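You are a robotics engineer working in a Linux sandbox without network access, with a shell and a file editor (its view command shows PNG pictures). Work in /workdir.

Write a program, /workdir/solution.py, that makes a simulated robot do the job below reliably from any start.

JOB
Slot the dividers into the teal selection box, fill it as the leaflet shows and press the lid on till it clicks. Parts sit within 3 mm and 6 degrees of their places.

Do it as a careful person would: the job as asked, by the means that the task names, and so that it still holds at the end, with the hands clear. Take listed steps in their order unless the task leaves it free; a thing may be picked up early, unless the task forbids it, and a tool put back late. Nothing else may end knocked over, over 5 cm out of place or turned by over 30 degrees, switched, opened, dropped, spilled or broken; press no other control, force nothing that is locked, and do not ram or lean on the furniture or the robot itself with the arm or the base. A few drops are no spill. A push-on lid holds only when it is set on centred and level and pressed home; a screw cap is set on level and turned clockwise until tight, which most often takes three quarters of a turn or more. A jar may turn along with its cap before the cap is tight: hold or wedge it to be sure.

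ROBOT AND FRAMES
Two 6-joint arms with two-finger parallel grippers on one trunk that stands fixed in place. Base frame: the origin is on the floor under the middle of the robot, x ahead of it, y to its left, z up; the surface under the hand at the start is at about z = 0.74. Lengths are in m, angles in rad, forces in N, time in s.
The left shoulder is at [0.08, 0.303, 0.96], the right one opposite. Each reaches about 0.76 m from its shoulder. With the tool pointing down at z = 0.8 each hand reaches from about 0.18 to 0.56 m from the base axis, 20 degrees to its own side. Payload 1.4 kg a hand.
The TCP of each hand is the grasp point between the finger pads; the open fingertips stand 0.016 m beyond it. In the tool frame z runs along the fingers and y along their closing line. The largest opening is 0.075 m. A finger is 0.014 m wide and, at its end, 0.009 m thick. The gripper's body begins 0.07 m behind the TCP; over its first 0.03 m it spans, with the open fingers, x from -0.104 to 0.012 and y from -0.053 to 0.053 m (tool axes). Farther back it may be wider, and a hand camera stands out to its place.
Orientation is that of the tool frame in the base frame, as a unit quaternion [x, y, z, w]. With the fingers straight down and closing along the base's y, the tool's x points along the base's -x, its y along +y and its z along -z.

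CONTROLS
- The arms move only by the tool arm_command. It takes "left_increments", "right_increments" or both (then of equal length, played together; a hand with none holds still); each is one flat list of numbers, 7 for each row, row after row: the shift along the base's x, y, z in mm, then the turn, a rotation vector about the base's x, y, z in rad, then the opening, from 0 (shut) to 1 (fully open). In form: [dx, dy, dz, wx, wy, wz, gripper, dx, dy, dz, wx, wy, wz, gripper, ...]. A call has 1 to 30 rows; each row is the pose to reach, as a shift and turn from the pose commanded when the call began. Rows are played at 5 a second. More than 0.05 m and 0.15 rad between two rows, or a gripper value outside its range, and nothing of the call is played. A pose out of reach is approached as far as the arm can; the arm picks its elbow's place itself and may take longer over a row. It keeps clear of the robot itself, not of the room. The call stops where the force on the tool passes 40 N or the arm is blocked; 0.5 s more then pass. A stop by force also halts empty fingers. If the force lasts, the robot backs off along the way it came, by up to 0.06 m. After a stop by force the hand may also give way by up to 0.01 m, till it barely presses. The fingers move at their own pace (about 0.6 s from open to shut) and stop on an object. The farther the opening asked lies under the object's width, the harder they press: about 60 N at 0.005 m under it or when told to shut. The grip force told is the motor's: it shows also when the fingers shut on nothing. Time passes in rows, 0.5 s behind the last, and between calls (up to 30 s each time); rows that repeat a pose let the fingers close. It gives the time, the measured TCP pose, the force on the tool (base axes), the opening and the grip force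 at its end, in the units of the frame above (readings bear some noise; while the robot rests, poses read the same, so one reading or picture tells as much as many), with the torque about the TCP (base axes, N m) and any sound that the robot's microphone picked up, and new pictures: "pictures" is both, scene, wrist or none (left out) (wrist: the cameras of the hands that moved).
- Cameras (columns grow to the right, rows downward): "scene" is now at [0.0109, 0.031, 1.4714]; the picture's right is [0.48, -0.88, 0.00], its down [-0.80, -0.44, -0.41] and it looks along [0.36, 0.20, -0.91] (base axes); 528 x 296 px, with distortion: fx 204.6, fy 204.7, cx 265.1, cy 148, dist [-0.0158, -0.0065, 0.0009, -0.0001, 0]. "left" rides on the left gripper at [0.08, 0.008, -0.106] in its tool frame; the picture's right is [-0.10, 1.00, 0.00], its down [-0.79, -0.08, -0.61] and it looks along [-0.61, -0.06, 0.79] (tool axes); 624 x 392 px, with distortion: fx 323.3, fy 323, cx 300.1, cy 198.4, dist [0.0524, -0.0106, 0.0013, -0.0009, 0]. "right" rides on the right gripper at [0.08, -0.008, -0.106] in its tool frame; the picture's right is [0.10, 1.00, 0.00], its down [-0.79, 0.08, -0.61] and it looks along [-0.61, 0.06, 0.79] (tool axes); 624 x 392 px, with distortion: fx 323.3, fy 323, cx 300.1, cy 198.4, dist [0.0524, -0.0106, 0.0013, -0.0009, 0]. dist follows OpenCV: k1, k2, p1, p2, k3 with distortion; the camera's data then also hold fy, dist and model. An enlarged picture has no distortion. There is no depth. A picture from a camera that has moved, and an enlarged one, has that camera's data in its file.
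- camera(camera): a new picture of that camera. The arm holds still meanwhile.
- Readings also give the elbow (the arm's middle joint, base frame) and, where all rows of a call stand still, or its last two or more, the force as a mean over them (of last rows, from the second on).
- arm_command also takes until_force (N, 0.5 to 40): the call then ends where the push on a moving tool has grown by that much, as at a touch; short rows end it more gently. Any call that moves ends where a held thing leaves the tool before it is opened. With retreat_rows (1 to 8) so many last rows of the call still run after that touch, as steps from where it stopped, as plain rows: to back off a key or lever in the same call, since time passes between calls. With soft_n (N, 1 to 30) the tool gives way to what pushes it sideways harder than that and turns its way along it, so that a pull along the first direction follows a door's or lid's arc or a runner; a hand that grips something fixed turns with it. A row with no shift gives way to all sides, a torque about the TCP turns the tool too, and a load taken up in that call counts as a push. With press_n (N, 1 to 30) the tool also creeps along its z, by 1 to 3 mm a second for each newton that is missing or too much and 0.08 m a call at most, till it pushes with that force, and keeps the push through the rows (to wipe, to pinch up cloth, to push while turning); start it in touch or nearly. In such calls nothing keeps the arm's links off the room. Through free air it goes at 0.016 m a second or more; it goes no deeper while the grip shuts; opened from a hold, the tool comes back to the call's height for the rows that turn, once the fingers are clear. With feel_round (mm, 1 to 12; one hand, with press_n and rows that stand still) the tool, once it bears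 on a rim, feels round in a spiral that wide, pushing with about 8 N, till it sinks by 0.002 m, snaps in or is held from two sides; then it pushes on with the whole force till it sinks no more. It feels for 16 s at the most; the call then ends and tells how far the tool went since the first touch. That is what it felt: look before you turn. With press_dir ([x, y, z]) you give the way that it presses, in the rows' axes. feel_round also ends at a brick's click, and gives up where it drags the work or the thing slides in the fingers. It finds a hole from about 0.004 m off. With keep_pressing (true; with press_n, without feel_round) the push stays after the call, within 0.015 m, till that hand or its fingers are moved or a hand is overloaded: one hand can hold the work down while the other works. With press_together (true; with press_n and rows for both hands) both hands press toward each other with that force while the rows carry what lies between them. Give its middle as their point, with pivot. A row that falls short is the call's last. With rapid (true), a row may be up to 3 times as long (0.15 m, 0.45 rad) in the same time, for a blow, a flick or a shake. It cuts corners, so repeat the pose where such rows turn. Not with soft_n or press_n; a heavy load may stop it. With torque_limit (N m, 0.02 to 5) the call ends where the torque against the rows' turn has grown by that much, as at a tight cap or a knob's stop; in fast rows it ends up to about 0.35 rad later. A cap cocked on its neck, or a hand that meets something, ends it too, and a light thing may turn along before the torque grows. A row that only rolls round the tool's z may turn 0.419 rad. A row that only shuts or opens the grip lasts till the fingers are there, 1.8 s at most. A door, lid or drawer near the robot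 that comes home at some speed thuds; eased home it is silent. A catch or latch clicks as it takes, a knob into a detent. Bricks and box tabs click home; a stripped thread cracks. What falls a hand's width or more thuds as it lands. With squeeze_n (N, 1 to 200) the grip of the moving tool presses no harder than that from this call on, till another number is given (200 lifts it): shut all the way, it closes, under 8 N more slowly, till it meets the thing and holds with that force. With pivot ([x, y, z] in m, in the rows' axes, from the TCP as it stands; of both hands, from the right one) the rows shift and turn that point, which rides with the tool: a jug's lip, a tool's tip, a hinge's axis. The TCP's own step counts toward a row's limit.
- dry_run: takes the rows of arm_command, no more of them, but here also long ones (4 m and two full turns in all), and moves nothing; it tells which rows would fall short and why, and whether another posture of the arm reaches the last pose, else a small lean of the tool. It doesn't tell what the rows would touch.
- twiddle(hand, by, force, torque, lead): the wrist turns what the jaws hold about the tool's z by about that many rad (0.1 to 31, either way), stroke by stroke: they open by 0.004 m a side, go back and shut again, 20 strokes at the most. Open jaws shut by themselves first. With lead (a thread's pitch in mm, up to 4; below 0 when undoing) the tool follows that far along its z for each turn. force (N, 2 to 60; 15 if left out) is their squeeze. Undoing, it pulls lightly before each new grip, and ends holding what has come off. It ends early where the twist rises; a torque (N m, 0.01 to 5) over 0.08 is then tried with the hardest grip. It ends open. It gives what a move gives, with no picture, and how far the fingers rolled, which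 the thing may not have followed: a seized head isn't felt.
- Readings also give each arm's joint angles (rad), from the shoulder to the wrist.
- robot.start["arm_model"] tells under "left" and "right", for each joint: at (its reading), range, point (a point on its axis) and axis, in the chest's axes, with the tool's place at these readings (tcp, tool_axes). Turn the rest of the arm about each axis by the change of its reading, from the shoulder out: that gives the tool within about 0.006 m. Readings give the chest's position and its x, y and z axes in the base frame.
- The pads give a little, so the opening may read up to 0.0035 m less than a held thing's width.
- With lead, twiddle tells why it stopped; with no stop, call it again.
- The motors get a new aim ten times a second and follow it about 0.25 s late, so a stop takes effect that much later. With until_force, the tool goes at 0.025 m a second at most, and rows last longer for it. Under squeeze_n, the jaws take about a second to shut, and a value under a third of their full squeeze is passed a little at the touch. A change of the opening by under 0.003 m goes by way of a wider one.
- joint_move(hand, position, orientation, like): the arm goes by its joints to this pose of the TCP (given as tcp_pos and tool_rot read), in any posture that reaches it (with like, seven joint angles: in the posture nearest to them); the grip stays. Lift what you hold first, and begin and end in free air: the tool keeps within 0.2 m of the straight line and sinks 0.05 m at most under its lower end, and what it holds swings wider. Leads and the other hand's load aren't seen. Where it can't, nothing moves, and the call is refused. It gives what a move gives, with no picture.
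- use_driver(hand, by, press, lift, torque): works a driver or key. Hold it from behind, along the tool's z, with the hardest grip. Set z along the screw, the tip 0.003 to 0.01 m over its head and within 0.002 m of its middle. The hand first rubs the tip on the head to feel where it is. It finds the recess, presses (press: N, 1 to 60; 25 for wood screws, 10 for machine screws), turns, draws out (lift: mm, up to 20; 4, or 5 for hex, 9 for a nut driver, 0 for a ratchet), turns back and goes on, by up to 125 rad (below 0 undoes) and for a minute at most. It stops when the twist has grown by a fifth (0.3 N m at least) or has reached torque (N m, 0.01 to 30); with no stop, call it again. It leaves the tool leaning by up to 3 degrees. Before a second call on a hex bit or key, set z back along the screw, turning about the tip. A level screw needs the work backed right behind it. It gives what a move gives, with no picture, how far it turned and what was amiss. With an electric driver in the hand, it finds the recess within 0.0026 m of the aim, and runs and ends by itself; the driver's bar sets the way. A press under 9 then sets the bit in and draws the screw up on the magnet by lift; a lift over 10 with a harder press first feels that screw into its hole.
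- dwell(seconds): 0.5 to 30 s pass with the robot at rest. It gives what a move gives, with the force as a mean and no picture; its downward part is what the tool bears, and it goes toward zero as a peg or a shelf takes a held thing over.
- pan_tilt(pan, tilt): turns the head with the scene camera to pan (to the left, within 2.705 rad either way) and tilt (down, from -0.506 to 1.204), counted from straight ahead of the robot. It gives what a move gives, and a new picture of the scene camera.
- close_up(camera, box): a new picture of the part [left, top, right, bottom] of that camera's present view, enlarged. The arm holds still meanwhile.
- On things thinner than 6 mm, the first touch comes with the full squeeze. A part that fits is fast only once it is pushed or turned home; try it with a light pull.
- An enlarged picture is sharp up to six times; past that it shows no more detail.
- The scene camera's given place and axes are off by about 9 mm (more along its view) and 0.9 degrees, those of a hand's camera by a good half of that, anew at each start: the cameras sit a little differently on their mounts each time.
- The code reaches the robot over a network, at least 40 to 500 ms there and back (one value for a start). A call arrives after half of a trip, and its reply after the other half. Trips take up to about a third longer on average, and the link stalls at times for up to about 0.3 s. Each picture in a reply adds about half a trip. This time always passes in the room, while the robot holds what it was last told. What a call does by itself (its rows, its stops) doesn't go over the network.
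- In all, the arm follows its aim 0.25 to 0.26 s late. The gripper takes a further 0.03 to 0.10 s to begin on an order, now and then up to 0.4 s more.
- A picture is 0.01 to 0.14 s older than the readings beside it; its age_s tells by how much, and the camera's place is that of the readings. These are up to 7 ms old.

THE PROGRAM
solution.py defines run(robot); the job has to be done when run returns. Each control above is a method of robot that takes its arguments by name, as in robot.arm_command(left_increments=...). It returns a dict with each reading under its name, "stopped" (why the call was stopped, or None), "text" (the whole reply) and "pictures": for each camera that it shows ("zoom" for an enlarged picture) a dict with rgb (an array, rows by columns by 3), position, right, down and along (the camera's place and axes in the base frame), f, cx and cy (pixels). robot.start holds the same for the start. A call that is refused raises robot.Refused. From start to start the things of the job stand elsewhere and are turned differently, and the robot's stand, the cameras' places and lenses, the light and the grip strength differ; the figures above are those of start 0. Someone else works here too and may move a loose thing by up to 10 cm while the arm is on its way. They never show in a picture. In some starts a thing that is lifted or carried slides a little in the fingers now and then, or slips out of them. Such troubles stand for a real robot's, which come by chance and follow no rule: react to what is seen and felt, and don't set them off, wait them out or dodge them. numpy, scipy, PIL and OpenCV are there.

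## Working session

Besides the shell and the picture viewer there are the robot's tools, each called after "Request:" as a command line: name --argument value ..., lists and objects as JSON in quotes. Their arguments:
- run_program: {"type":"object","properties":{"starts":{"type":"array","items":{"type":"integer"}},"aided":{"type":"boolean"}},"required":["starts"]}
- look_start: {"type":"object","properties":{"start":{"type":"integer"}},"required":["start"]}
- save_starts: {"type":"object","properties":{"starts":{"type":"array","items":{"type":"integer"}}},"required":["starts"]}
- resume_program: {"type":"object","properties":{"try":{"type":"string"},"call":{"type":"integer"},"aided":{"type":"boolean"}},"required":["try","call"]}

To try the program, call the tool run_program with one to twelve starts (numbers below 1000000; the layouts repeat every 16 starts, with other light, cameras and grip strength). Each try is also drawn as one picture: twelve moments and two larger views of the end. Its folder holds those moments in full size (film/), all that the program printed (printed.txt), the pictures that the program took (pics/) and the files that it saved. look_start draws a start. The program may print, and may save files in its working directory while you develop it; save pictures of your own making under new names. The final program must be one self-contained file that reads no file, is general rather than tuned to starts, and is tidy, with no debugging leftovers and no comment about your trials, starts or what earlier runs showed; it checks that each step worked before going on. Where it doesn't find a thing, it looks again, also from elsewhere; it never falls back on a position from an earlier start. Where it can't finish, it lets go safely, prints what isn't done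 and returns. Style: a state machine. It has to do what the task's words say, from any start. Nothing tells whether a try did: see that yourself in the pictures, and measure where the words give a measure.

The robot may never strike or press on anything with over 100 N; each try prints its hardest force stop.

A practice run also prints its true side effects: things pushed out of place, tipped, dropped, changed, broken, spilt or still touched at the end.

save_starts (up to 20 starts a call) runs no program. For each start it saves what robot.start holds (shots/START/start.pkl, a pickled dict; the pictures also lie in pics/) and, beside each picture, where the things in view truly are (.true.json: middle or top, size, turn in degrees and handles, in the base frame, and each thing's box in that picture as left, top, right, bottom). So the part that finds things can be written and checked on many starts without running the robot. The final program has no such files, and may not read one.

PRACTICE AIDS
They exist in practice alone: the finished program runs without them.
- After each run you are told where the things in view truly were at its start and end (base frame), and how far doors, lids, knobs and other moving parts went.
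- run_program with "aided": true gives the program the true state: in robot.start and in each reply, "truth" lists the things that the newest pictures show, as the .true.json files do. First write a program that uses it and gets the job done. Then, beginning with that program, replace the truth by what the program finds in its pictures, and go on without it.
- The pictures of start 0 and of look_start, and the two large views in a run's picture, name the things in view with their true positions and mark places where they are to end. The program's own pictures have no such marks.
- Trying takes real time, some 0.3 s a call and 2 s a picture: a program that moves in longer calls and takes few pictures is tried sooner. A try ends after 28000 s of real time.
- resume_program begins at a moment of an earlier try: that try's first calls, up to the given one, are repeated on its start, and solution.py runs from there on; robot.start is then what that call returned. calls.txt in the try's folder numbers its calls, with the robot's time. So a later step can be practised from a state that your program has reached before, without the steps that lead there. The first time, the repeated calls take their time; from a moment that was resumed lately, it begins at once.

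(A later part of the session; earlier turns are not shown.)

```bash
cd /workdir; sed -n 1,400p s/e_job.py
```

```text
# ---------------------------------------------------------------- planning a move

HOVER = 25 * MM


class Move:
    """How one arm is to take a part to a place. `hold` is the part's pose in the tool's frame;
    `pick` and `place` are the part's poses, turned so that the fingers close along their y."""

    def __init__(self, arm, part, pick, place, pitch):
        self.arm, self.part, self.kind = arm, part, part.kind
        self.pick, self.place, self.pitch = pick, place, pitch
        self.hold = inverse(part.kind.hand_on(pitch))
        self.warp, self.match = np.eye(4), 1.0
        self.goal, self.draw = None, 0.0

    def hand_at(self, pose):
        return pose @ inverse(self.hold)

    @property
    def held(self):
        return self.arm.pose @ self.hold

    @property
    def looks(self):
        return self.kind.model(racked=True) if self.kind in DIVIDERS else self.kind.model()

    def held_looks(self, **options):
        return self.kind.model(width=self.arm.width + MM, **options) if self.kind in BROWNIES else self.kind.model()

    @property
    def gripped(self):
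        return self.arm.holds(self.kind.grip)


def crowding(kind, pick, others):
    """How far the open fingers come within 6 mm of other brownies."""
    tips = apply(pick, [[x, y, 0] for x in (-0.02, -0.007, 0.007) for y in np.array([-1, 1]) * (kind.wide / 2 + 4 * MM)])
    gaps = [np.abs(apply(inverse(other.pose), tips)[:, :2]).max(1).min() - BROWNIE / 2 for other in others if other.kind in BROWNIES]
    return max(0.0, 6 * MM - min(gaps, default=1.0))


def sits_well(pose, place, within):
    twist = to_twist(inverse(place) @ pose)
    return np.linalg.norm(twist[:2]) < within and abs(twist[5]) < 0.07


def short_of(kind, hold, place, box):
    """How far above its place a part is let go, so that the fingertips stay out of narrow gaps."""
    if kind not in BROWNIES:
        return 0.0
    by_wall = np.abs(apply(inverse(box) @ place, [Y * BROWNIE / 2, -Y * BROWNIE / 2])[:, :2]).max() > 65 * MM
    tips = apply(inverse(box) @ place @ inverse(hold), [[x * MM, 0, FINGER_TIP] for x in (4, -8)])[:, 2].min()
    return max(MM, (3 * MM if by_wall else DIVIDER_TOP + 4 * MM) - tips)


def plan_move(arms, parts, loose, place, box):
    """The easiest way to bring one of some parts to a place, or None. The first arm is preferred."""
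    kind, best = parts[0].kind, (np.inf, None)
    for pitch in np.arange(0, 0.75, 0.1):
        hand = kind.hand_on(pitch)
        for rank, arm in enumerate(arms):
            def strain(pose):
                low = arm.strain(pose @ hand)
                return low if low == np.inf else max(low, arm.strain(raised(pose @ hand, 0.055)))

            basis = pitch + 2 * max(0.0, pitch - 0.35) + 0.25 * rank
            if basis + 30 * min(short_of(kind, inverse(hand), place @ T, box) for T in kind.turns) >= best[0]:
                continue
            places = [(short_of(kind, inverse(hand), place @ T, box), place @ T) for T in kind.turns]
            places = [(30 * short + strain(raised(T, short)), short, T) for short, T in places]
            least = basis + min(cost for cost, _, _ in places)
            for part in parts:
                others = [other for other in loose if other is not part]
                for pick in (part.pose @ T for T in kind.turns):
                    cost = 100 * crowding(kind, pick, others) + 0.1 * part.distance(box)
                    if least + cost < best[0]:
                        cost += basis + strain(pick)
                        for place_cost, short, T in places:
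                            total = cost + place_cost + 0.03 * abs(wrap(yaw_of(T) - yaw_of(pick)))
                            if total < best[0]:
                                best = (total, Move(arm, part, pick, T, pitch))
    return best[1]


def plan_draw(arms, loose, box, most):
    """A move that draws the rack away from the robot, if a divider stands too near it to be taken."""
    racked = sorted((part for part in loose if part.kind in DIVIDERS), key=lambda part: part.pose[0, 3])
    if not racked:
        return None
    arm = min(arms, key=lambda arm: abs(arm.chain.points[0, 1] - racked[0].pose[1, 3]))
    grips = [racked[0].pose @ T @ racked[0].kind.hand_on(0) for T in racked[0].kind.turns]
    need = next((s for s in np.arange(0, 60, 2) * MM if any(arm.reaches(frame(X * s) @ T) for T in grips)), 0.0)
    for part in racked[1:] if need > 0 and most > MM else []:
        move = plan_move([arm], [part], loose, frame(X * min(need + 6 * MM, most)) @ part.pose, box)
        if move is not None:
            move.draw = move.place[0, 3] - move.pick[0, 3]
            return move
    return None


# ---------------------------------------------------------------- the job

WORK_AREA = np.array([0.13, -0.56]), np.array([0.68, 0.58])
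BOX_PLAY = spread([0.4 * MM] * 2, 0.1 * MM, [0.001] * 2, 0.003)
ON_TABLE = spread([3 * MM] * 2, 1.0 * MM, [0.01] * 2, 0.05)
MAYBE_ASKEW = spread([3 * MM] * 3, [0.04] * 2, 0.001)
KNOB_IN_FINGERS = spread(4 * MM, 0.4 * MM, 3 * MM, 0.03, 0.03, 0.001)
DIVIDER_IN_FINGERS = spread(0.2 * MM, 0.3 * MM, 0.3 * MM, 0.01, 0.003, 0.01)
BROWNIE_IN_FINGERS = spread(3 * MM, 0.5 * MM, 3 * MM, 0.015, 0.08, 0.03)
FAR_REACHES = (20, 12, 6, 4, 2.5, 2)
MOST_TRIES = 6
MOST_DRAW = 48 * MM


class Job:
    """The state machine. Each state is a method that returns the next state, or None at the end."""

    def __init__(self, robot):
        self.robot = robot
        self.arms = [Arm(robot, side) for side in ("left", "right")]
        self.busy = None
        self.anchor = self.box = self.scene = self.scene_fix = None
        self.loose, self.placed, self.audited = [], {}, set()
        self.fresh_start = self.find_box
        self.move = None
        self.holding = False
        self.drawn = 0.0
        self.tries = Counter()

    def run(self, state):
        while state is not None:
            dbg("--", state.__name__, lvl=2)  #DBG
            try:
                state = state()
            except (Halted, self.robot.Refused) as e:
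                dbg("HALTED in", state.__name__, e)  #DBG
                state = self.recover

    # -- helpers

    @property
    def goal(self):
        return next((place for place in LEAFLET if place not in self.placed), None)

    def again(self, what, most):
        """Count a try at something for the present place; whether there may be another."""
        self.tries[what] += 1
        return self.tries[what] <= most

    def park(self):
        """Take the arm that is at work away from the table."""
        arm = self.busy
        if arm is None:
            return
        if arm.pose[2, 3] < 0.86:
            arm.line(raised(arm.pose, 0.87 - arm.pose[2, 3]), 0.015, 0, hold=0)
        arm.go(hand_down([0.3, 0.45 if arm.side == "left" else -0.45, 1.1], 0, 0.5), 0.04)
        self.busy = None

    def engage(self, arm):
        """Let one arm have the table to itself."""
        if self.busy is not arm:
            self.park()
        self.busy = arm

    def release(self, opening=None):
        move, arm = self.move, self.move.arm
        arm.grip(opening or move.kind.parted, 4)
        self.holding = False
        arm.line(raised(arm.pose, 0.045), 0.008, 0, hold=0)
        arm.aim = None

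    def zoom(self, point, times):
        half = self.scene.size / times / 2
        middle = np.clip(self.scene.pixels(point), half, self.scene.size - half)
        box = np.round(np.r_[middle - half, middle + half]).astype(int).tolist()
        view = View(self.robot.close_up(camera="scene", box=box)["pictures"]["zoom"])
        view.pose = self.scene_fix @ view.pose
        return view

    def hide_contents(self, view, but=None):
        for place in self.placed:
            if place is not but and place.kind is not LID:
                view.hide(apply(inverse(view.pose) @ self.box @ place.pose, place.kind.corners), 2)

    def sight_box(self, arm, view, held=None, lidded=False):
        """Fit the box in a hand's view, which tells where that hand is. Returns whether it was seen."""
        bare = view.hidden.copy()
        self.hide_contents(view)
        if held is not None and not lidded:
            view.hide(apply(inverse(arm.mount) @ held.hold, held.kind.corners), 4)
        model, least = (partial(box_edges, tone=DUSKY), 0.3) if lidded else (box_edges, 0.5)
        box = arm.measure(view, self.anchor, model, BOX_PLAY, least, reaches=(12, 6, 4, 2.5, 2) if lidded else (8, 4, 2.5, 2))
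        if box is None:
            dbg("box first", arm.last_fit.shift * 1000, "share %.2f" % arm.last_fit.share)  #DBG
            guesses = box_guesses(view, inverse(view.pose) @ self.anchor, 0.06)
            box = arm.measure(view, self.anchor, model, BOX_PLAY, least, guesses, FAR_REACHES)
        view.hidden = bare
        dbg("box", arm.side, arm.last_fit.shift * 1000, "share %.2f n %d s %.1f" % (arm.last_fit.share, arm.last_fit.count, arm.last_fit.surprise), lvl=2 if box is not None else 1)  #DBG
        if box is not None:
            self.box = box
        return box is not None

    def head_on_box(self):
        """An enlarged view of the box from the head, placed by the box's edges."""
        view = self.zoom(self.box[:3, 3] + Z * 0.005, 4.5)
        for arm in self.arms:
            arm.hide_in(view)
        bare = view.hidden.copy()
        self.hide_contents(view)
        fit = best_fit(view, box_edges, inverse(view.pose) @ self.box, spread([0.7 * MM] * 3, [0.003] * 3), reaches=(4, 2.5, 2))
        if fit.share > 0.4:
            view.pose = self.box @ inverse(fit.T)
        dbg("head box", fit.shift * 1000, "share %.2f" % fit.share, lvl=2)  #DBG
        view.hidden = bare
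        return view

    def take_stock(self, views, low, high, kinds):
        """Replace what is known of the loose parts in the part of the table that some views show."""
        plan = Plan(views, TRAYED_TOP, np.maximum(low, WORK_AREA[0]), np.minimum(high, WORK_AREA[1]))
        finders = {find_brownies: BROWNIES, find_dividers: DIVIDERS, find_lid: [LID]}
        wanted = [place.kind for place in LEAFLET if place not in self.placed and place.kind in kinds]
        for finder, its_kinds in finders.items():
            if any(kind in wanted for kind in its_kinds):
                found = [part for part in finder(plan, self.loose) if part.kind is LID or part.distance(self.box) > BOX_HALF * 1.2]
                dbg("found", [(p.kind.name[:7], np.round(p.pose[:3, 3] * 1000).astype(int).tolist()) for p in found], lvl=2)  #DBG
                self.loose = found + [part for part in self.loose if part.kind not in its_kinds or not (
                    plan.covers(part) or any(part.kind is LID or part.distance(new.pose) < 15 * MM for new in found))]

    # -- states: getting to know the table

    def find_box(self):
        for arm in self.arms:
            self.engage(arm)
        self.park()
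        for pan, tilt in ((0, 1.1), (0.3, 1.0), (-0.3, 1.0)):
            self.scene = View(self.robot.pan_tilt(pan=pan, tilt=tilt)["pictures"]["scene"])
            self.scene_fix = np.eye(4)
            rough = spot_box(Plan([self.scene], BOX_TOP, *WORK_AREA))
            if rough is None:
                continue
            view = self.zoom(rough[:3, 3], 4)
            expected = inverse(view.pose) @ rough
            doubt = spread([20 * MM] * 3, [0.015] * 2, 0.05)
            fits = [best_fit(view, box_edges, expected, doubt, [guess]) for guess in box_guesses(view, expected, 0.06)]
            fit = max(fits, key=lambda fit: fit.count * teal_share(view, fit.T) ** 4)
            dbg("scene box", fit.shift * 1000, "share %.2f" % fit.share)  #DBG
            if fit.share > 0.7 and teal_share(view, fit.T) > 0.9:
                seen = view.pose @ fit.T
                self.anchor = self.box = level([*seen[:2, 3], BOX_TOP], yaw_of(seen))
                self.scene_fix = self.box @ inverse(seen)
                self.scene.pose = self.scene_fix @ self.scene.pose
                self.fresh_start = self.calibrate
                return self.calibrate
        return self.give_up

    def calibrate(self):
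        """Let each hand see the box from several sides, to learn the errors of its arm and its camera."""
        for arm in self.arms:
            self.engage(arm)
            inward = 1 if arm.side == "right" else -1
            views = []
            for yaw, pitch, back, aside, up in ((20, 0, 0, 0, 100), (-25, 12, 30, -30, 70), (0, 0, -20, 30, 55),
                                                (50, 20, 40, 0, 90), (90, 0, 0, 30, 55), (100, 15, 30, -30, 100)):
                for lean in range(0, 45, 5):
                    T = hand_down(self.box[:3, 3] + Z * up * MM, inward * np.radians(yaw), np.radians(pitch + lean))
                    T[:2, 3] += (unit(T[:2, 0]) * (back + 2 * lean) + T[:2, 1] * aside * inward) * MM
                    if arm.reaches(T):
                        arm.go(T, opening=FULL_OPENING)
                        views.append(arm.look())
                        break
            if not (arm.find_mount(views) and self.learn_errors(arm, views) >= 3):
                return self.calibrate if self.again("calibrate", 1) else self.give_up
        self.fresh_start = self.survey
        return self.survey

    def learn_errors(self, arm, views):
        """Fit the box in a hand's views, in two rounds. Returns in how many of them it was seen."""
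        seen = []
        for view in views * 2:
            if view not in seen:
                arm.hide_hand(view, FULL_OPENING)
                expected = inverse(arm.model(*view.reading)[0] @ arm.mount) @ self.anchor
                guesses = [expected, *box_guesses(view, expected, 0.06 if seen else 0.15)]
                if arm.measure(view, self.anchor, box_edges, BOX_PLAY / 10, 0.72, guesses, FAR_REACHES) is not None:
                    seen.append(view)
                dbg("cal", arm.side, arm.last_fit.shift * 1000, "share %.2f s %.1f" % (arm.last_fit.share, arm.last_fit.surprise), lvl=2 if view in seen else 1)  #DBG
        return len(seen)

    def survey(self):
        """Find the loose parts with the head's camera."""
        self.park()
        shift = np.array([30, 70, 0]) * MM * (0, 1, -1)[self.tries["survey"] % 3]
        views = [self.zoom(shift + [x, y, TABLE], 4) for x in (0.28, 0.5) for y in (-0.35, -0.11, 0.13, 0.39)]
        self.loose = []
        self.take_stock(views, *WORK_AREA, (*DIVIDERS, *BROWNIES, LID))
        dbg("survey", [p.kind.name[:7] for p in self.loose])  #DBG
        return self.choose

    def sweep(self):
        """Look over the table with the hands' cameras for a part that the head doesn't see."""
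        for y, yaw in ((0.38, 0.2), (0.14, 0.0), (0.2, -0.9), (-0.2, 0.9), (-0.14, 0.0), (-0.38, -0.2)):
            arm, T = self.arms[y < 0], hand_down([0.27, y, 0.93], yaw)
            if arm.reaches(T):
                self.engage(arm)
                arm.go(T, opening=FULL_OPENING)
                self.take_stock([arm.look()], *WORK_AREA, [self.goal.kind])
                if any(part.kind is self.goal.kind for part in self.loose):
                    break
        return self.choose

    # -- states: fetching a part

    def choose(self):
        goal = self.goal
        dbg_state(self)  #DBG
        due = {place for place in self.placed if place.kind not in DIVIDERS} - self.audited
        if due and (goal is None or goal.kind is LID):
            return self.audit
        if goal is None:
            return self.finish
        if not self.again("choose", 3 * MOST_TRIES):
            return self.give_up
        parts = [part for part in self.loose if part.kind is goal.kind]
        arms = self.arms if goal.kind in BROWNIES else self.arms[::-1]
        self.move = plan_draw(arms, self.loose, self.box, MOST_DRAW - self.drawn)
        if self.move is None and parts:
            self.move = plan_move(arms, parts, self.loose, self.box @ goal.pose, self.box)
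        if self.move is None:
            dbg("no plan for", goal.kind.name, len(parts))  #DBG
            return self.survey if self.again("survey", 2) else self.sweep if self.again("sweep", 2) else self.give_up
        dbg("== %d" % LEAFLET.index(goal), goal.kind.name, self.move.arm.side, self.move.pick[:3, 3] * 1000, "yaw %.0f>%.0f pitch %.1f" % (np.degrees(yaw_of(self.move.pick)), np.degrees(yaw_of(self.move.place)), self.move.pitch))  #DBG
        self.move.goal = goal
        return self.scout

    def scout(self):
        """Look at the part and its neighbours from a little way off."""
        move, arm = self.move, self.move.arm
        self.engage(arm)
        arm.go(raised(move.hand_at(move.pick), HOVER) @ frame(-Z * 0.06), opening=move.kind.wide)
        middle = move.pick[:2, 3]
        self.take_stock([arm.look()], middle - 0.13, middle + 0.13, [move.kind])
        for part in self.loose:
            pick = part.kind.nearest(part.pose, move.pick)
            change = to_twist(inverse(move.pick) @ pick)
            if part.kind is move.kind and np.linalg.norm(change[:3]) < 15 * MM and np.linalg.norm(change[3:]) < 0.15:
                move.part, move.pick = part, pick
                return self.take_aim
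        dbg("scout: gone")  #DBG
        return self.choose

    def take_aim(self):
        move, arm, kind = self.move, self.move.arm, self.move.kind
        for _ in range(3):
            arm.line(raised(move.hand_at(move.pick), HOVER), 0.007)
            view = arm.look()
            near = steps_to(8 * MM, MM)
            guess = search(view, inverse(view.pose) @ move.pick, move.looks, (0, near), (1, near))
            pose = arm.measure(view, move.pick, move.looks, MAYBE_ASKEW if kind is LID else ON_TABLE, 0.55, [guess], (5, 3, 2))
            dbg("aim", arm.last_fit.shift * 1000, "share %.2f s %.1f" % (arm.last_fit.share, arm.last_fit.surprise), lvl=2 if pose is not None else 1)  #DBG
            if pose is None:
                self.loose.remove(move.part)
                return self.back_off
            move.pick = move.part.pose = pose
            miss = to_twist(inverse(raised(pose, HOVER)) @ move.held)
            dbg("  miss", miss * 1000, lvl=2)  #DBG
            if np.abs(miss[:2]).max() < 5 * MM and abs(miss[5]) < 0.04:
                break
        return self.grasp

    def grasp(self):
        move, arm, kind = self.move, self.move.arm, self.move.kind
        for _ in range(3):
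            arm.line(move.hand_at(move.pick), 0.004)
            if abs((move.held - move.pick)[2, 3]) < 2 * MM:
                break
        arm.trim(move.hand_at(move.pick), 0.9 * MM)
        view = arm.look()
        fit = best_fit(view, move.looks, inverse(view.pose) @ move.pick, spread([0.8 * MM] * 2, 0.6 * MM, [0.004] * 2, 0.01), reaches=(6, 3, 2))
        dbg("last look", fit.shift * 1000, "share %.2f" % fit.share)  #DBG
        if fit.share < 0.35:
            return self.back_off
        # The fingers centre the part between them, and square it unless its knob is round.
        off = to_twist(inverse(move.held) @ view.pose @ fit.T) * [1, 0, 1, kind is LID, 1, kind is LID]
        arm.clasp(kind.grip)
        move.hold = move.hold @ from_twist(off)
        dbg("grasp off", off * 1000, "width %.1f" % (arm.width * 1000), arm.pinch)  #DBG
        if not move.gripped:
            return self.back_off
        if move.draw:
            return self.draw_rack
        if kind in BROWNIES:
            self.learn_warp(arm.look())
        self.loose.remove(move.part)
        self.holding = True
        arm.line(raised(arm.pose, BOX_TOP + 12 * MM + kind.size[2] - move.held[2, 3]), 0.007, 0.3, hold=0)
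        return self.show_divider if kind in DIVIDERS else self.carry

    def back_off(self):
```

```bash
cd /workdir; sed -n 401,800p s/e_job.py
```

```text
        dbg("BACK OFF")  #DBG
        self.release(self.move.kind.wide)
        return self.choose

    def draw_rack(self):
        """Draw the rack out by the gripped divider."""
        move, arm = self.move, self.move.arm
        before, extra = arm.pose, 0.0
        for _ in range(4):
            arm.line(frame(X * (move.draw + extra)) @ before, 0.003, 0)
            drawn = (arm.pose - before)[0, 3]
            dbg("drawn", move.draw * 1000, (arm.pose - before)[:3, 3] * 1000, arm.force)  #DBG
            if drawn > move.draw - 2 * MM:
                break
            extra = min(extra + 0.8 * (move.draw - drawn), 15 * MM)
        self.drawn += max(drawn, 2 * MM)
        for part in self.loose:
            if part.kind in DIVIDERS:
                part.pose = frame(X * drawn) @ part.pose
        self.release()
        return self.choose

    # -- states: putting it in place

    def seek_held(self, view, reach, tilt):
        """Search for a brownie or the lid in the fingers, as far as it may have slid and turned."""
        move = self.move
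        T = inverse(move.arm.mount) @ move.hold @ move.warp
        near = steps_to(reach, 1.5 * MM)
        guess = search(view, T, move.held_looks(), (0, near), (2, near), (4, steps_to(tilt, 0.04)))
        doubt = KNOB_IN_FINGERS if move.kind is LID else BROWNIE_IN_FINGERS
        fits = [best_fit(view, move.held_looks(), start, doubt, reaches=(5, 3, 2, 2)) for start in (T, guess)]
        fit = max(fits, key=lambda fit: fit.count + 3 * (fit is fits[0]))
        dbg("seek held", to_twist(inverse(T) @ fit.T) * 1000, "share %.2f n %d w %.1f" % (fit.share, fit.count, move.arm.width * 1000))  #DBG
        return fit

    def learn_warp(self, view):
        """Note how far the fit of a freshly squeezed brownie is from where it truly is."""
        fit = self.seek_held(view, 3 * MM, 0.04)
        self.move.warp = inverse(self.move.hold) @ self.move.arm.mount @ fit.T
        self.move.match = fit.share

    def held_still(self, view, **options):
        """Whether a brownie lies in the fingers as it did."""
        move = self.move
        expected = inverse(move.arm.mount) @ move.hold @ move.warp
        fit = best_fit(view, move.held_looks(**options), expected, spread([0.15 * MM] * 3, [0.004] * 3), reaches=(2,))
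        dbg("held still", "share %.2f of %.2f w %.1f f %.1f" % (fit.share, move.match, move.arm.width * 1000, self.robot.last.get(move.arm.side + "_finger_force", -1)), lvl=2)  #DBG
        return fit.share > (0.4 if options else max(0.45, 0.75 * move.match))

    def sight_held(self, view):
        """Measure how the part lies in the fingers. Returns whether it is there."""
        move, arm, kind = self.move, self.move.arm, self.move.kind
        if not move.gripped:
            return False
        if kind in BROWNIES and self.held_still(view):
            return True
        if kind not in DIVIDERS:
            fit = self.seek_held(view, 12 * MM, 0.6 if kind in BROWNIES else 0.16)
            move.match = fit.share
        else:
            fit = best_fit(view, move.held_looks(), inverse(arm.mount) @ move.hold, DIVIDER_IN_FINGERS)
            dbg("held", fit.shift * 1000, "share %.2f n %d w %.1f" % (fit.share, fit.count, arm.width * 1000), lvl=2 if fit.share > 0.4 and fit.surprise < 2 else 1)  #DBG
        if fit.share > 0.4:
            move.hold = arm.mount @ fit.T @ inverse(move.warp)
        return fit.share > 0.4 or kind in DIVIDERS

    def sight_side_on(self):
        """Measure from the head how a divider lies along the fingers."""
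        move = self.move
        view = self.head_on_box()
        doubt = spread(10 * MM, 0.4 * MM, 2 * MM, 0.01, 0.1, 0.004)
        expected = inverse(view.pose) @ move.held
        guess = search(view, expected, move.kind.model(), (0, steps_to(30 * MM, 1.5 * MM)), (2, steps_to(9 * MM, 1.5 * MM)), (4, steps_to(0.5, 0.02)))
        fit = best_fit(view, move.kind.model(), expected, doubt, [guess], (4, 2.5, 2))
        dbg("side on", fit.shift * 1000, "share %.2f n %d" % (fit.share, fit.count))  #DBG
        seen = fit.share > 0.6 and fit.doubt[0, 0] < MM ** 2
        if seen:
            move.hold = move.hold @ from_twist(fit.shift * [1, 0, 1, 0, 1, 0])
        return seen

    @property
    def place(self):
        return self.move.kind.nearest(self.box @ self.move.goal.pose, self.move.place)

    @property
    def over_place(self):
        """The part's pose with its foot just above the rim."""
        kind = self.move.kind
        return raised(self.place, BOX_TOP + (12 if kind is LID else 8) * MM + kind.size[2] - self.place[2, 3])

    def miss(self, pose):
        """The held part's twist away from a pose, and how far that puts its ends off sideways."""
        twist = to_twist(inverse(pose) @ self.move.held)
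        return twist, np.linalg.norm(twist[:2]) + abs(twist[5]) * self.move.kind.size[0] / 2

    def sight_both(self):
        move, arm = self.move, self.move.arm
        view = arm.look()
        held = self.sight_held(view)
        return self.sight_box(arm, view, move, move.kind is LID) and held

    def show_divider(self):
        """Hold the divider across the head's line of sight, and measure how it lies along the fingers."""
        move, arm = self.move, self.move.arm
        across = self.box @ level([SLOT, 0, 16 * MM + DIVIDER[2]], np.pi / 2)
        shown = min((across @ T for T in move.kind.turns),
                    key=lambda T: arm.strain(move.hand_at(T)) + abs(wrap(yaw_of(T) - yaw_of(move.place))))
        arm.go(move.hand_at(shown), 0.02)
        self.sight_both()
        return self.carry if self.sight_side_on() else self.recover

    def carry(self):
        """Bring the part over its place, turned as suits the way that it lies in the fingers."""
        move, arm = self.move, self.move.arm
        if move.kind not in DIVIDERS:
            view = arm.look()
            if not self.sight_held(view):
                return self.recover
            if move.kind is LID:
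                squared = square_lid(view, move.held)
                move.hold = move.hold if squared is None else inverse(arm.pose) @ squared

        def cost(place):
            short = short_of(move.kind, move.hold, place, self.box)
            strain = max(arm.strain(move.hand_at(raised(place, height))) for height in (short, 0.05))
            return strain + 30 * short + 0.1 * abs(wrap(yaw_of(place) - yaw_of(move.place)))

        best = min((self.place @ T for T in move.kind.turns), key=cost)
        if cost(best) < np.inf:
            move.place = best
        else:
            dbg("NO REACH")  #DBG
            if move.kind not in DIVIDERS:
                return self.put_back
            # The box's floor will turn a divider level that hangs askew in the fingers.
            move.hold = frame(move.hold[:3, 3], inverse(move.kind.hand_on(move.pitch))[:3, :3])
        arm.go(move.hand_at(raised(self.over_place, 0.012)), 0.02)
        return self.align

    def align(self):
        move, arm = self.move, self.move.arm
        arm.line(move.hand_at(self.over_place))
        for attempt in range(6):
            if not self.sight_both():
                return self.recover
            twist, off = self.miss(self.over_place)
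            dbg("  align", twist * 1000, lvl=2)  #DBG
            tilt = np.abs(twist[3:5]).max()
            if off > 8 * MM or tilt > 0.1:
                return self.recover
            if off < ((2.0 if move.kind in BROWNIES else 1.0) + 0.2 * attempt) * MM and tilt < 0.025:
                break
            if off > 3 * MM or tilt > 0.015:
                arm.line(move.hand_at(self.over_place))
            arm.trim(move.hand_at(self.over_place))
        return self.lower_brownie if move.kind in BROWNIES else self.dip_divider if move.kind in DIVIDERS else self.press_lid

    def lower_brownie(self):
        move, arm = self.move, self.move.arm
        short = short_of(move.kind, move.hold, self.place, self.box)
        arm.line(move.hand_at(raised(self.place, short + MM)))
        for attempt in range(5):
            view = arm.look()
            self.sight_box(arm, view, move)
            target = raised(self.place, short)
            twist, off = self.miss(target)
            still = self.held_still(view, boxed=True)
            dbg("lowered", twist * 1000, arm.force)  #DBG
            if off > 5 * MM or not (still or self.tries["recover"] > 1):
                return self.recover
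            level_enough = twist[2] < 3 * MM and np.abs(twist[3:5]).max() < 0.03
            if level_enough and off < (0.8 + 0.1 * attempt) * MM:
                break
            if not level_enough:
                arm.line(move.hand_at(raised(target, MM)))
            arm.trim(move.hand_at(target))
        return self.let_go

    def dip_divider(self):
        """Lower the divider's foot inside the rim. Where an end lands on the rim, rise and shift away from it."""
        move, arm = self.move, self.move.arm
        dipped = raised(self.over_place, -18 * MM)
        arm.line(move.hand_at(dipped), 0.002, 0, hold=2)
        twist, _ = self.miss(dipped)
        dbg("dipped", twist * 1000, arm.force, "torque %.2f" % (arm.torque @ dipped[:3, 1]))  #DBG
        if twist[2] < 4 * MM:
            return self.thread_divider
        if not self.again("dip", 5 * (1 + self.tries["recover"])):
            return self.recover
        move.hold = move.hold @ frame(-X * 2.5 * MM * np.sign(arm.torque @ dipped[:3, 1] - 0.07))
        arm.line(move.hand_at(raised(self.over_place, 6 * MM)))
        return self.align

    def thread_divider(self):
        """Bring the divider's ends over their slots, leaving it along its length where the walls have put it."""
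        move, arm = self.move, self.move.arm
        for _ in range(3):
            self.sight_box(arm, arm.look(), move)
            target = self.place @ frame(X * self.miss(self.place)[0][0])
            dbg("thread", self.miss(self.place)[0] * 1000)  #DBG
            if self.miss(target)[1] < 0.9 * MM:
                break
            arm.trim(move.hand_at(target))
        return self.lower_divider

    def lower_divider(self):
        move, arm = self.move, self.move.arm
        arm.line(move.hand_at(raised(self.place, -3 * MM)), 0.003, 0, hold=2)
        self.sight_box(arm, arm.look(), move)
        twist, _ = self.miss(self.place)
        dbg("lowered", twist * 1000, arm.force)  #DBG
        return self.let_go if twist[2] < (12 if self.tries["recover"] else 4) * MM else self.recover

    def press_lid(self):
        move, arm = self.move, self.move.arm
        arm.line(move.hand_at(raised(self.place, 9 * MM)), 0.003, 0.3)
        seen = self.sight_both()
        dbg("lid near", self.miss(self.place)[0] * 1000)  #DBG
        arm.trim(move.hand_at(self.place))
        dbg("lid trimmed", self.miss(self.place)[0] * 1000)  #DBG
        if seen and self.miss(self.place)[1] < 2.5 * MM:
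            arm.line(move.hand_at(raised(self.place, 2 * MM)), 0.003, 0)
            with suppress(Halted):
                arm.grip(0, 10, press_n=30, press_dir=[0, 0, -1])
            arm.aim = None
            dbg("pressed", self.miss(self.place)[0] * 1000, "snap" in arm.heard)  #DBG
            if self.miss(self.place)[0][2] < (3 if "snap" in arm.heard else -2) * MM:
                return self.let_go
        return self.recover

    def let_go(self):
        self.release()
        return self.inspect

    # -- states: checking and mending

    def sight_placed(self, view, move):
        """The pose of a part that should sit at its place in the box, or None."""
        kind, place = move.kind, move.kind.nearest(self.box @ move.goal.pose, move.place)
        model = kind.model(boxed=True) if kind in BROWNIES else kind.model()
        expected = inverse(view.pose) @ place
        guesses = [expected]
        if kind in BROWNIES:
            near = steps_to(6 * MM, MM)
            guesses.append(search(view, expected, model, (0, near), (1, near), (5, steps_to(0.28, 0.07))))
        doubt = spread([4 * MM] * 2, 0.3 * MM, [0.003] * 2, 0.1 if kind in BROWNIES else 0.01)
        fit = best_fit(view, model, expected, doubt, guesses, (5, 3, 2, 2))
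        dbg("placed", kind.name[:7], move.goal.pose[:2, 3] * 1000, "world", (place[:3, :3] @ fit.shift[:3] * 1000)[:2], "%.1f deg" % np.degrees(fit.shift[5]), "share %.2f" % fit.share)  #DBG
        return view.pose @ fit.T if fit.share > (0.5 if kind in BROWNIES else 0.35) else None

    def inspect(self):
        """See that the part sits in its place, from the hand or else from the head."""
        move, arm, kind = self.move, self.move.arm, self.move.kind
        arm.grip(FULL_OPENING, 3)
        view = arm.look()
        self.placed[move.goal] = move
        self.sight_box(arm, view, lidded=kind is LID)
        seen = self.sight_placed(view, move)
        if seen is None:
            self.park()
            view = self.head_on_box()
            seen = self.sight_placed(view, move)
        if (seen is None or not sits_well(seen, self.place, 4 * MM)) if kind is LID else seen is None and self.shows_teal(view, move.goal):
            dbg("NOT THERE")  #DBG
            del self.placed[move.goal]
            return self.survey
        within = ((1.3 if move.goal in self.audited else 1.8) + 0.15 * self.tries["nudge"]) * MM
        if kind in BROWNIES and seen is not None and not sits_well(seen, self.place, within) and self.again("nudge", 4):
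            move.pick = seen
            return self.nudge
        self.tries.clear()
        return self.choose

    def shows_teal(self, view, place):
        """Whether a view is mostly teal where the top of a part belongs."""
        reach = 0.4 * place.kind.size[0]
        tints = view.tints_at(apply(self.box @ place.pose, np.linspace(-reach, reach, 21)[:, None] * X))
        return len(tints) > 0 and np.median(tints[:, 0]) < -0.12

    def nudge(self):
        """Slide a brownie to the middle of its cell with the fingertips on its top."""
        move, arm, kind = self.move, self.move.arm, self.move.kind
        move.hold = inverse(kind.hand_on(move.pitch, 2 * MM))
        if self.busy is not arm:
            return self.revisit
        arm.grip(14 * MM, 3)
        for height in (24 * MM, 10 * MM):
            arm.line(move.hand_at(raised(move.pick, height)), 0.004)
        arm.trim(move.hand_at(move.pick), 1.5 * MM)
        arm.line(move.hand_at(move.pick), 0.002, 0)
        dbg("nudge", self.miss(move.pick)[0] * 1000, arm.force)  #DBG
        touch = inverse(move.pick) @ arm.pose
        arm.trim(self.place @ touch)
        dbg("nudged", to_twist(inverse(self.place @ touch) @ arm.pose) * 1000, arm.force)  #DBG
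        arm.line(raised(arm.pose, 0.05), 0.008, 0, hold=0)
        return self.inspect

    def audit(self):
        """With the hands away, see from the head that the brownies, or the lid, still sit in their places."""
        self.park()
        view = self.head_on_box()
        for place, move in self.placed.items():
            if place.kind not in DIVIDERS and place not in self.audited:
                self.audited.add(place)
                self.move, seen = move, self.sight_placed(view, move)
                if seen is None or not sits_well(seen, self.place, 2.1 * MM):
                    return self.revisit
        return self.choose

    def revisit(self):
        """Bring the hand back over a placed part for a close look."""
        move = self.move
        dbg("REVISIT")  #DBG
        self.engage(move.arm)
        move.arm.go(raised(self.place @ move.kind.hand_on(move.pitch), 0.06), opening=FULL_OPENING)
        return self.inspect

    # -- states: setbacks and the end

    def recover(self):
        """After a stop or a doubt: rise clear, and go on with the part if it is still held."""
        move, arm = self.move, self.busy
        if arm is None or not self.again("recover", MOST_TRIES):
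            return self.give_up
        dbg("RECOVER", arm.width * 1000, arm.pose[:3, 3] * 1000)  #DBG
        arm.look()  #DBG
        if self.box is not None: self.zoom(arm.pose[:3, 3], 3)  #DBG
        at_place = self.holding and self.miss(self.place)[1] < 10 * MM
        self.holding = self.holding and move.gripped
        if not self.holding:
            arm.grip(max(arm.opening, arm.width + 8 * MM))
        if arm.pose[2, 3] < 0.85:
            arm.line(raised(arm.pose, 0.855 - arm.pose[2, 3]), 0.006, 0)
        self.holding = self.holding and move.gripped
        if not self.holding:
            return self.revisit if at_place and move.kind is not LID else self.fresh_start
        if move.kind in DIVIDERS:
            return self.show_divider
        return self.carry if self.tries["recover"] % 3 else self.put_back

    def set_down(self):
        """Set the held part down where it was taken from."""
        move, arm = self.move, self.move.arm
        T = move.hand_at(move.pick)
        if not arm.reaches(T):
            T = move.pick @ move.kind.hand_on(move.pitch)
        arm.line(raised(arm.pose, max(0.0, 0.85 - arm.pose[2, 3])), 0.006, 0)
        arm.go(raised(T, 0.06), 0.02)
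        arm.line(T, 0.004, 0)
        self.release(move.kind.wide)

    def put_back(self):
        """Set the held part down, to take it afresh."""
        dbg("PUT BACK")  #DBG
        self.set_down()
        return self.survey

    def give_up(self):
        with suppress(Halted, self.robot.Refused):
            if self.holding:
                self.set_down()
        with suppress(Halted, self.robot.Refused):
            if self.busy is not None:
                self.busy.grip(max(self.busy.opening, self.busy.width + 8 * MM))
            self.park()
        missing = Counter(place.kind.name for place in LEAFLET if place not in self.placed)
        print("Not done:", ", ".join(f"{count} x {name}" for name, count in missing.items()) or "the last check")
        return None

    def finish(self):
        self.park()
        print("The box is filled and its lid is on.")
        return None


def run(robot):
    robot = Counted(robot)  #DBG
    job = Job(robot)
    return dbg_run(job, job.find_box)  #DBG
    job.run(job.find_box)
```

```bash
cd /workdir; cat w/seg.sh; w/seg.sh 045_start201 180 215 170; echo; w/seg.sh 045_start212 200 235 170; echo; w/seg.sh 045_start221 165 200 170
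```

```text
#!/bin/bash
# seg.sh run from to
awk -v a=$2 -v b=$3 '$1>=a && $1<=b' runs/$1/dbg.txt | grep -v "confirm\|notch \[\| follow \| trim \|^[0-9]* -- " | tr -s ' ' | cut -c1-${4:-120}
183 box left [ 0.8 0.9 -1.1 1.2 1.6 2.4] share 0.88 n 114 s 1.4
183 placed raspber [0. 0.] world [ 0.1 -0.4] -0.0 deg share 0.99
183 == 5 toffee brownie left [526.2 249.7 773.3] yaw -115>-91 pitch 0.3
185 found [('toffee ', [521, 251, 774]), ('pistach', [453, 287, 775]), ('pistach', [487, 188, 774]), ('toffee ', [540, 317, 773]), ('toffee ', [486, 350, 774])]
187 aim [-0.3 0.4 -1.3 -1.1 -3.7 1.3] share 1.00 s 0.6
187 miss [-1.1 -0.7 1.2 -4.8 0.9 1.8]
189 last look [-0.6 -0.1 0.1 -0.4 -0.3 0.8] share 0.95
190 clasp 39.7/0.4
191 clasp 34.8/2.6
192 clasp 34.8/3.1
192 grasp off [-0.6 0. 0.9 0. -2.5 0. ] width 34.8 3.1
193 seek held [-0.5 -0.1 0.6 -2.7 0.9 4.1] share 0.93 n 55 w 34.8
195 RECOVER 31.8 [525. 257.8 834.1]
209 found [('toffee ', [425, 383, 773]), ('toffee ', [492, 348, 774]), ('toffee ', [526, 250, 773]), ('toffee ', [545, 316, 773]), ('pistach', [392, 321, 773]), ('pistach
209 square lid -18.0 deg, 461.2
209 found [('lid', [557, -275, 773])]
209 survey ['lid', 'toffee ', 'toffee ', 'toffee ', 'toffee ', 'pistach', 'pistach', 'pistach', 'pistach']
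209 == 5 toffee brownie left [526.3 249.8 773.4] yaw -115>-91 pitch 0.3
211 found [('toffee ', [521, 252, 774]), ('pistach', [453, 287, 774]), ('pistach', [487, 189, 774]), ('toffee ', [539, 317, 773]), ('toffee ', [486, 350, 774])]
213 aim [ 0.1 1.2 -0.2 1.5 -4.5 0.4] share 1.00 s 0.5
213 miss [-0.4 -0.8 1. -1.1 -0.1 -0.8]
215 last look [ 0.1 0.1 0.2 -0.2 -0.6 0.6] share 0.94

200 box left [ 0.1 0.8 -0.7 -0. 0.6 0.2] share 0.98 n 126 s 1.1
200 placed raspber [0. 0.] world [0.5 0.6] 0.2 deg share 0.99
200 == 5 toffee brownie left [515.5 378.5 773.2] yaw -83>-91 pitch 0.0
202 found [('pistach', [444, 399, 775]), ('toffee ', [516, 378, 772]), ('pistach', [521, 307, 774]), ('toffee ', [511, 450, 774])]
204 aim [ 1.2 -0.6 -0.2 0.1 -8. -9.1] share 0.88 s 0.7
204 miss [-1.5 1.5 1. -1. 12.2 9.2]
208 last look [ 0.2 0.3 0.5 0.1 -0.5 -0.9] share 0.98
209 clasp 39.0/3.7
210 clasp 34.5/2.6
211 clasp 34.5/3.3
211 grasp off [ 0.2 -0. -1.5 -0. -3.3 -0. ] width 34.5 3.3
212 seek held [ 0. -0.1 -0.4 0.3 -12.4 0.8] share 0.93 n 57 w 34.5
213 ! stopped in row 9 (left hand): the held thing left the tool; the commanded pose is now the measured one ['stopped in row 9 (left hand): the held thing left the tool;
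213 HALTED in grasp stopped in row 9 (left hand): the held thing left the tool; the commanded pose is now the measured one
213 RECOVER 32.099999999999994 [516.3 379.7 830.8]
228 found [('toffee ', [518, 379, 773]), ('toffee ', [424, 463, 774]), ('toffee ', [510, 449, 774]), ('toffee ', [342, 443, 774]), ('pistach', [364, 367, 775]), ('pistach
228 square lid -7.7 deg, 398.7
228 found [('lid', [538, -190, 773])]
228 survey ['lid', 'toffee ', 'toffee ', 'toffee ', 'toffee ', 'pistach', 'pistach', 'pistach', 'pistach']
228 == 5 toffee brownie left [518.4 378.9 773.4] yaw -83>-91 pitch 0.0
230 found [('toffee ', [518, 379, 771]), ('pistach', [444, 400, 774]), ('pistach', [521, 309, 773]), ('toffee ', [510, 451, 773])]
232 aim [-1.2 0.3 0.4 1.7 -4.9 4.1] share 0.92 s 0.6
232 miss [-0.4 -1.5 -1. -4.4 7.5 -5.7]

165 box right [ 0.3 1.1 -0.2 1.3 -1.4 2.9] share 0.94 n 118 s 1.3
165 placed notch-d [ 0. -26.] world [1.4 0.3] 0.2 deg share 0.85
165 == 4 raspberry brownie right [308.1 69.7 773.1] yaw 114>90 pitch 0.0
167 found [('raspber', [309, 72, 776]), ('pistach', [380, 83, 776]), ('pistach', [381, 156, 775]), ('pistach', [303, 157, 775])]
169 aim [ -0.9 -1.6 2.1 -2.9 -13.3 0.1] share 1.00 s 1.5
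169 miss [ 0.4 2.2 -1.4 8.3 13.5 -1. ]
172 last look [ 2. 1.4 0.9 0.1 -1.9 4.6] share 1.00
173 clasp 37.6/2.7
174 clasp 37.5/0.9
174 grasp off [ 1.6 0. -1.8 0. -1.1 0. ] width 37.5 0.9
175 seek held [-0.2 0.1 -0.2 1. -6.8 -4.4] share 0.93 n 57 w 37.5
177 held still share 0.10 of 0.93 w 36.9 f 0.0
177 seek held [ 0.9 0. 0.3 -0.7 2.2 6.4] share 0.20 n 12 w 36.9
177 RECOVER 36.900000000000006 [312.2 70.1 833.7]
180 ! stopped in row 1 (right hand): the held thing left the tool; the commanded pose is now the measured one ['stopped in row 1 (right hand): the held thing left the too
180 HALTED in recover stopped in row 1 (right hand): the held thing left the tool; the commanded pose is now the measured one
180 RECOVER 32.099999999999994 [311.8 70.3 833.7]
195 found [('raspber', [310, 71, 773]), ('toffee ', [463, 224, 774]), ('toffee ', [454, 152, 774]), ('toffee ', [313, 232, 773]), ('toffee ', [379, 223, 774]), ('pistach'
195 square lid 7.7 deg, 664.5
195 found [('lid', [539, -398, 773])]
195 survey ['lid', 'raspber', 'toffee ', 'toffee ', 'toffee ', 'toffee ', 'pistach', 'pistach', 'pistach', 'pistach']
195 == 4 raspberry brownie right [310.3 71.1 773.3] yaw 113>90 pitch 0.0
197 found [('raspber', [311, 73, 775]), ('pistach', [379, 82, 775]), ('pistach', [380, 155, 774]), ('pistach', [303, 156, 775])]
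199 aim [-0.9 -1.4 1.9 -2. -9.7 -2.5] share 1.00 s 1.6
199 miss [-0.1 2.7 -3. 6.8 10.9 1.6]
```

```bash
cd /workdir; w/seg.sh 045_start212 570 615 170; echo; w/seg.sh 045_start222 618 660 170; echo; grep -h "square lid" runs/045*/dbg.txt | awk '{print $NF}' | sort -n | tr '\n' ' '
```

```text
573 seek held [ 0.3 0. -0.2 -0. 1.7 0. ] share 1.00 n 22 w 25.6
573 box right [-0.7 0.2 -0.1 0.9 1.7 0.5] share 0.81 n 64 s 1.2
573 align [-1.7 0.9 -6.6 -5.6 0.2 -2.9]
580 seek held [-0. 0. 0. -1.2 -0.8 -0. ] share 1.00 n 22 w 25.6
580 box right [ 0.8 -0.5 -0.2 -0.2 -0.2 -1.3] share 0.92 n 73 s 1.3
580 align [ -1.1 0.9 -10.1 -10.1 -8.2 -0.3]
582 seek held [ 0. 0. -0. -0.6 -1.1 -0. ] share 1.00 n 22 w 25.6
582 box right [ 0.4 -1.1 -1. -2.2 1.6 -2.9] share 0.92 n 73 s 1.7
582 lid near [ 0.9 -0.4 9.5 -1.7 -6.2 0.9]
584 lid trimmed [ 0.5 -0.2 10.1 -1.7 -5.6 2.8]
586 pressed [ 2. 0.1 6.1 -8.1 -23.6 1.2] False
586 RECOVER 25.6 [383.4 61.6 815.5]
591 seek held [ 0.3 0.1 -0.2 10.4 2.6 -0. ] share 0.96 n 22 w 25.6
591 square lid -2.1 deg, 34.7
594 seek held [-0.2 0. 0.3 2.5 1.1 0. ] share 0.91 n 21 w 25.6
594 box right [-0.6 0.7 0.7 2.1 0.8 1.5] share 0.86 n 68 s 1.3
594 align [ 1.8 -2.4 4.2 -0.7 -9. -0.9]
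601 seek held [ 0.1 -0. -0. 0.3 3.8 -0. ] share 1.00 n 23 w 25.6
601 box right [-0.5 0.6 0. 1.2 0.1 1.8] share 0.86 n 68 s 0.9
601 align [ -1. 0.1 -6. -17.3 18.7 -0.5]
603 seek held [-0.1 -0. 0.1 -0.2 -2.3 0. ] share 1.00 n 23 w 25.6
603 box right [-0.4 0.2 -0.2 0.5 0.4 3.1] share 0.86 n 68 s 0.8
603 lid near [0.6 3. 9.3 8.3 2.4 5.2]
608 lid trimmed [ 0.3 0.6 10.1 -10.1 11.6 0. ]
610 ! None ['heard: snap']
610 pressed [ 1.5 0.6 -3.3 -8.6 -6. 13.9] True

619 last look [-0. -0.1 0.2 -0. 0.1 -0. ] share 1.00
620 clasp 25.8/36.0
621 clasp 25.8/36.0
621 grasp off [ 0.8 -0. -1.4 0.5 -11.6 -3.2] width 25.8 36.0
623 seek held [ 0.1 0.1 -0.1 6.9 -0.7 0. ] share 1.00 n 21 w 25.8
623 square lid -3.1 deg, 43.9
626 seek held [-0.1 0. 0.1 0. -0.7 -0. ] share 1.00 n 21 w 25.8
626 box right [ 0.8 -0.3 0.5 0.2 -2.1 1.2] share 0.93 n 68 s 0.9
626 align [ 0. 0.3 -1.4 8.8 5. -1.6]
628 seek held [ 0.2 0. -0.1 -0.1 -1.9 0. ] share 1.00 n 21 w 25.8
628 box right [-0.1 -0.8 -0.2 -0.2 1. -0.2] share 1.00 n 71 s 0.9
628 lid near [-0.3 1.1 7.9 7.5 2.6 0.6]
629 lid trimmed [ 0.5 0. 8.6 3.4 -0.2 0.6]
631 pressed [-1. -0.5 5.4 -4.8 14.8 -3.4] False
631 RECOVER 25.8 [ 389.5 -124.5 816.5]
636 seek held [ 0.4 0.1 -0.1 9.7 -3.4 0. ] share 1.00 n 21 w 25.8
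636 square lid 2.6 deg, 51.0
639 seek held [-0.1 0. 0.1 0.3 -2.2 -0. ] share 1.00 n 21 w 25.8
639 box right [ 0.6 -0.3 0.3 1.4 -1.2 -1.3] share 1.00 n 72 s 0.9
639 align [ 0.9 1.6 -0.8 -1.4 -8.6 3.4]
642 seek held [-0. 0. -0. -0. -1.6 -0. ] share 1.00 n 21 w 25.8
642 box right [-0.4 0.5 0.2 2. 0.3 2.2] share 0.96 n 70 s 1.3
642 align [ -0.2 -0.5 -0.6 -13.4 -1.3 -1.9]
644 seek held [-0.2 0. 0.2 -1.1 -2.3 -0. ] share 1.00 n 21 w 25.8
644 box right [ 0.6 -0.8 -0.1 -1.6 -0.6 -0.9] share 0.96 n 69 s 1.4
644 lid near [ 0.5 -0.5 9.2 -1.9 -5.5 -0.7]
647 lid trimmed [ 0.2 0.2 10. -4.3 3.1 1.3]
649 ! None ['heard: snap']
649 pressed [ 0.5 -0.2 -2.9 -1.6 5.7 -3.7] True
655 box right [ 1.3 -0.9 0.3 -0.2 -1.7 -2.5] share 1.00 n 77 s 1.5
655 placed lid [0. 0.] world [ 0.3 -0.2] 0.0 deg share 1.00
658 head box [ 0.6 0.5 0.5 -0.3 -0.8 0.4] share 1.00
658 placed lid [0. 0.] world [-0.7 -0. ] 0.0 deg share 1.00

19.5 21.4 28.7 31.4 32.3 32.7 33.0 34.7 39.8 43.3 43.9 49.5 50.6 51.0 51.1 52.1 63.5 65.4 68.3 70.0 80.3 98.1 128.9 172.1 213.7 216.0 339.9 355.8 361.3 363.3 398.7 401.4 455.3 461.2 480.9 489.3 501.9 574.3 606.9 661.9 664.5 800.6 
```

```bash
cd /workdir; for f in runs/0[2-4]*/dbg.txt; do awk -v f=$f '/ == [0-9]+ /{k=$3" "$4} /HALTED.*held thing left/{print f, $1, k, $4}' $f; done; echo; for f in runs/0[34]*/dbg.txt; do awk -v f=$f '/ == [0-9]+ /{k=$3" "$4} /scout: gone|BACK OFF/{print k, $2}' $f; done | sed 's/^[0-9]* //' | sort | uniq -c; ls runs | sed 's/_.*//' | uniq -c | tail -22 | tr '\n' ' '
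```

```text
runs/023_start1/dbg.txt 154 4 raspberry grasp
runs/035_start52/dbg.txt 203 5 toffee carry
runs/037_start50/dbg.txt 208 5 toffee grasp
runs/037_start50/dbg.txt 231 5 toffee grasp
runs/037_start50/dbg.txt 255 5 toffee grasp
runs/037_start52/dbg.txt 158 4 raspberry grasp
runs/037_start52/dbg.txt 180 4 raspberry grasp
runs/037_start52/dbg.txt 202 4 raspberry grasp
runs/037_start52/dbg.txt 225 4 raspberry grasp
runs/037_start52/dbg.txt 278 4 raspberry grasp
runs/037_start54/dbg.txt 189 5 toffee grasp
runs/037_start54/dbg.txt 258 6 toffee grasp
runs/037_start54/dbg.txt 281 6 toffee grasp
runs/037_start54/dbg.txt 309 6 toffee grasp
runs/037_start54/dbg.txt 338 6 toffee grasp
runs/037_start54/dbg.txt 365 6 toffee grasp
runs/043_start207/dbg.txt 326 8 toffee grasp
runs/044_start201/dbg.txt 243 6 toffee grasp
runs/044_start201/dbg.txt 483 13 lid carry
runs/045_start212/dbg.txt 213 5 toffee grasp
runs/045_start221/dbg.txt 180 4 raspberry recover

     11 lid BACK
     40 lid scout:
      3 notch-down BACK
      7 notch-up BACK
      2 pistachio BACK
      1 pistachio scout:
      1 raspberry BACK
      7 toffee BACK
      8 toffee scout:
      2 024       4 025       1 026       1 027       4 028       8 029       8 030       1 031       7 032       6 033       4 034       8 035       1 036       3 037       1 038       4 039       4 040       4 041       4 042       8 043       8 044      12 045 
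```

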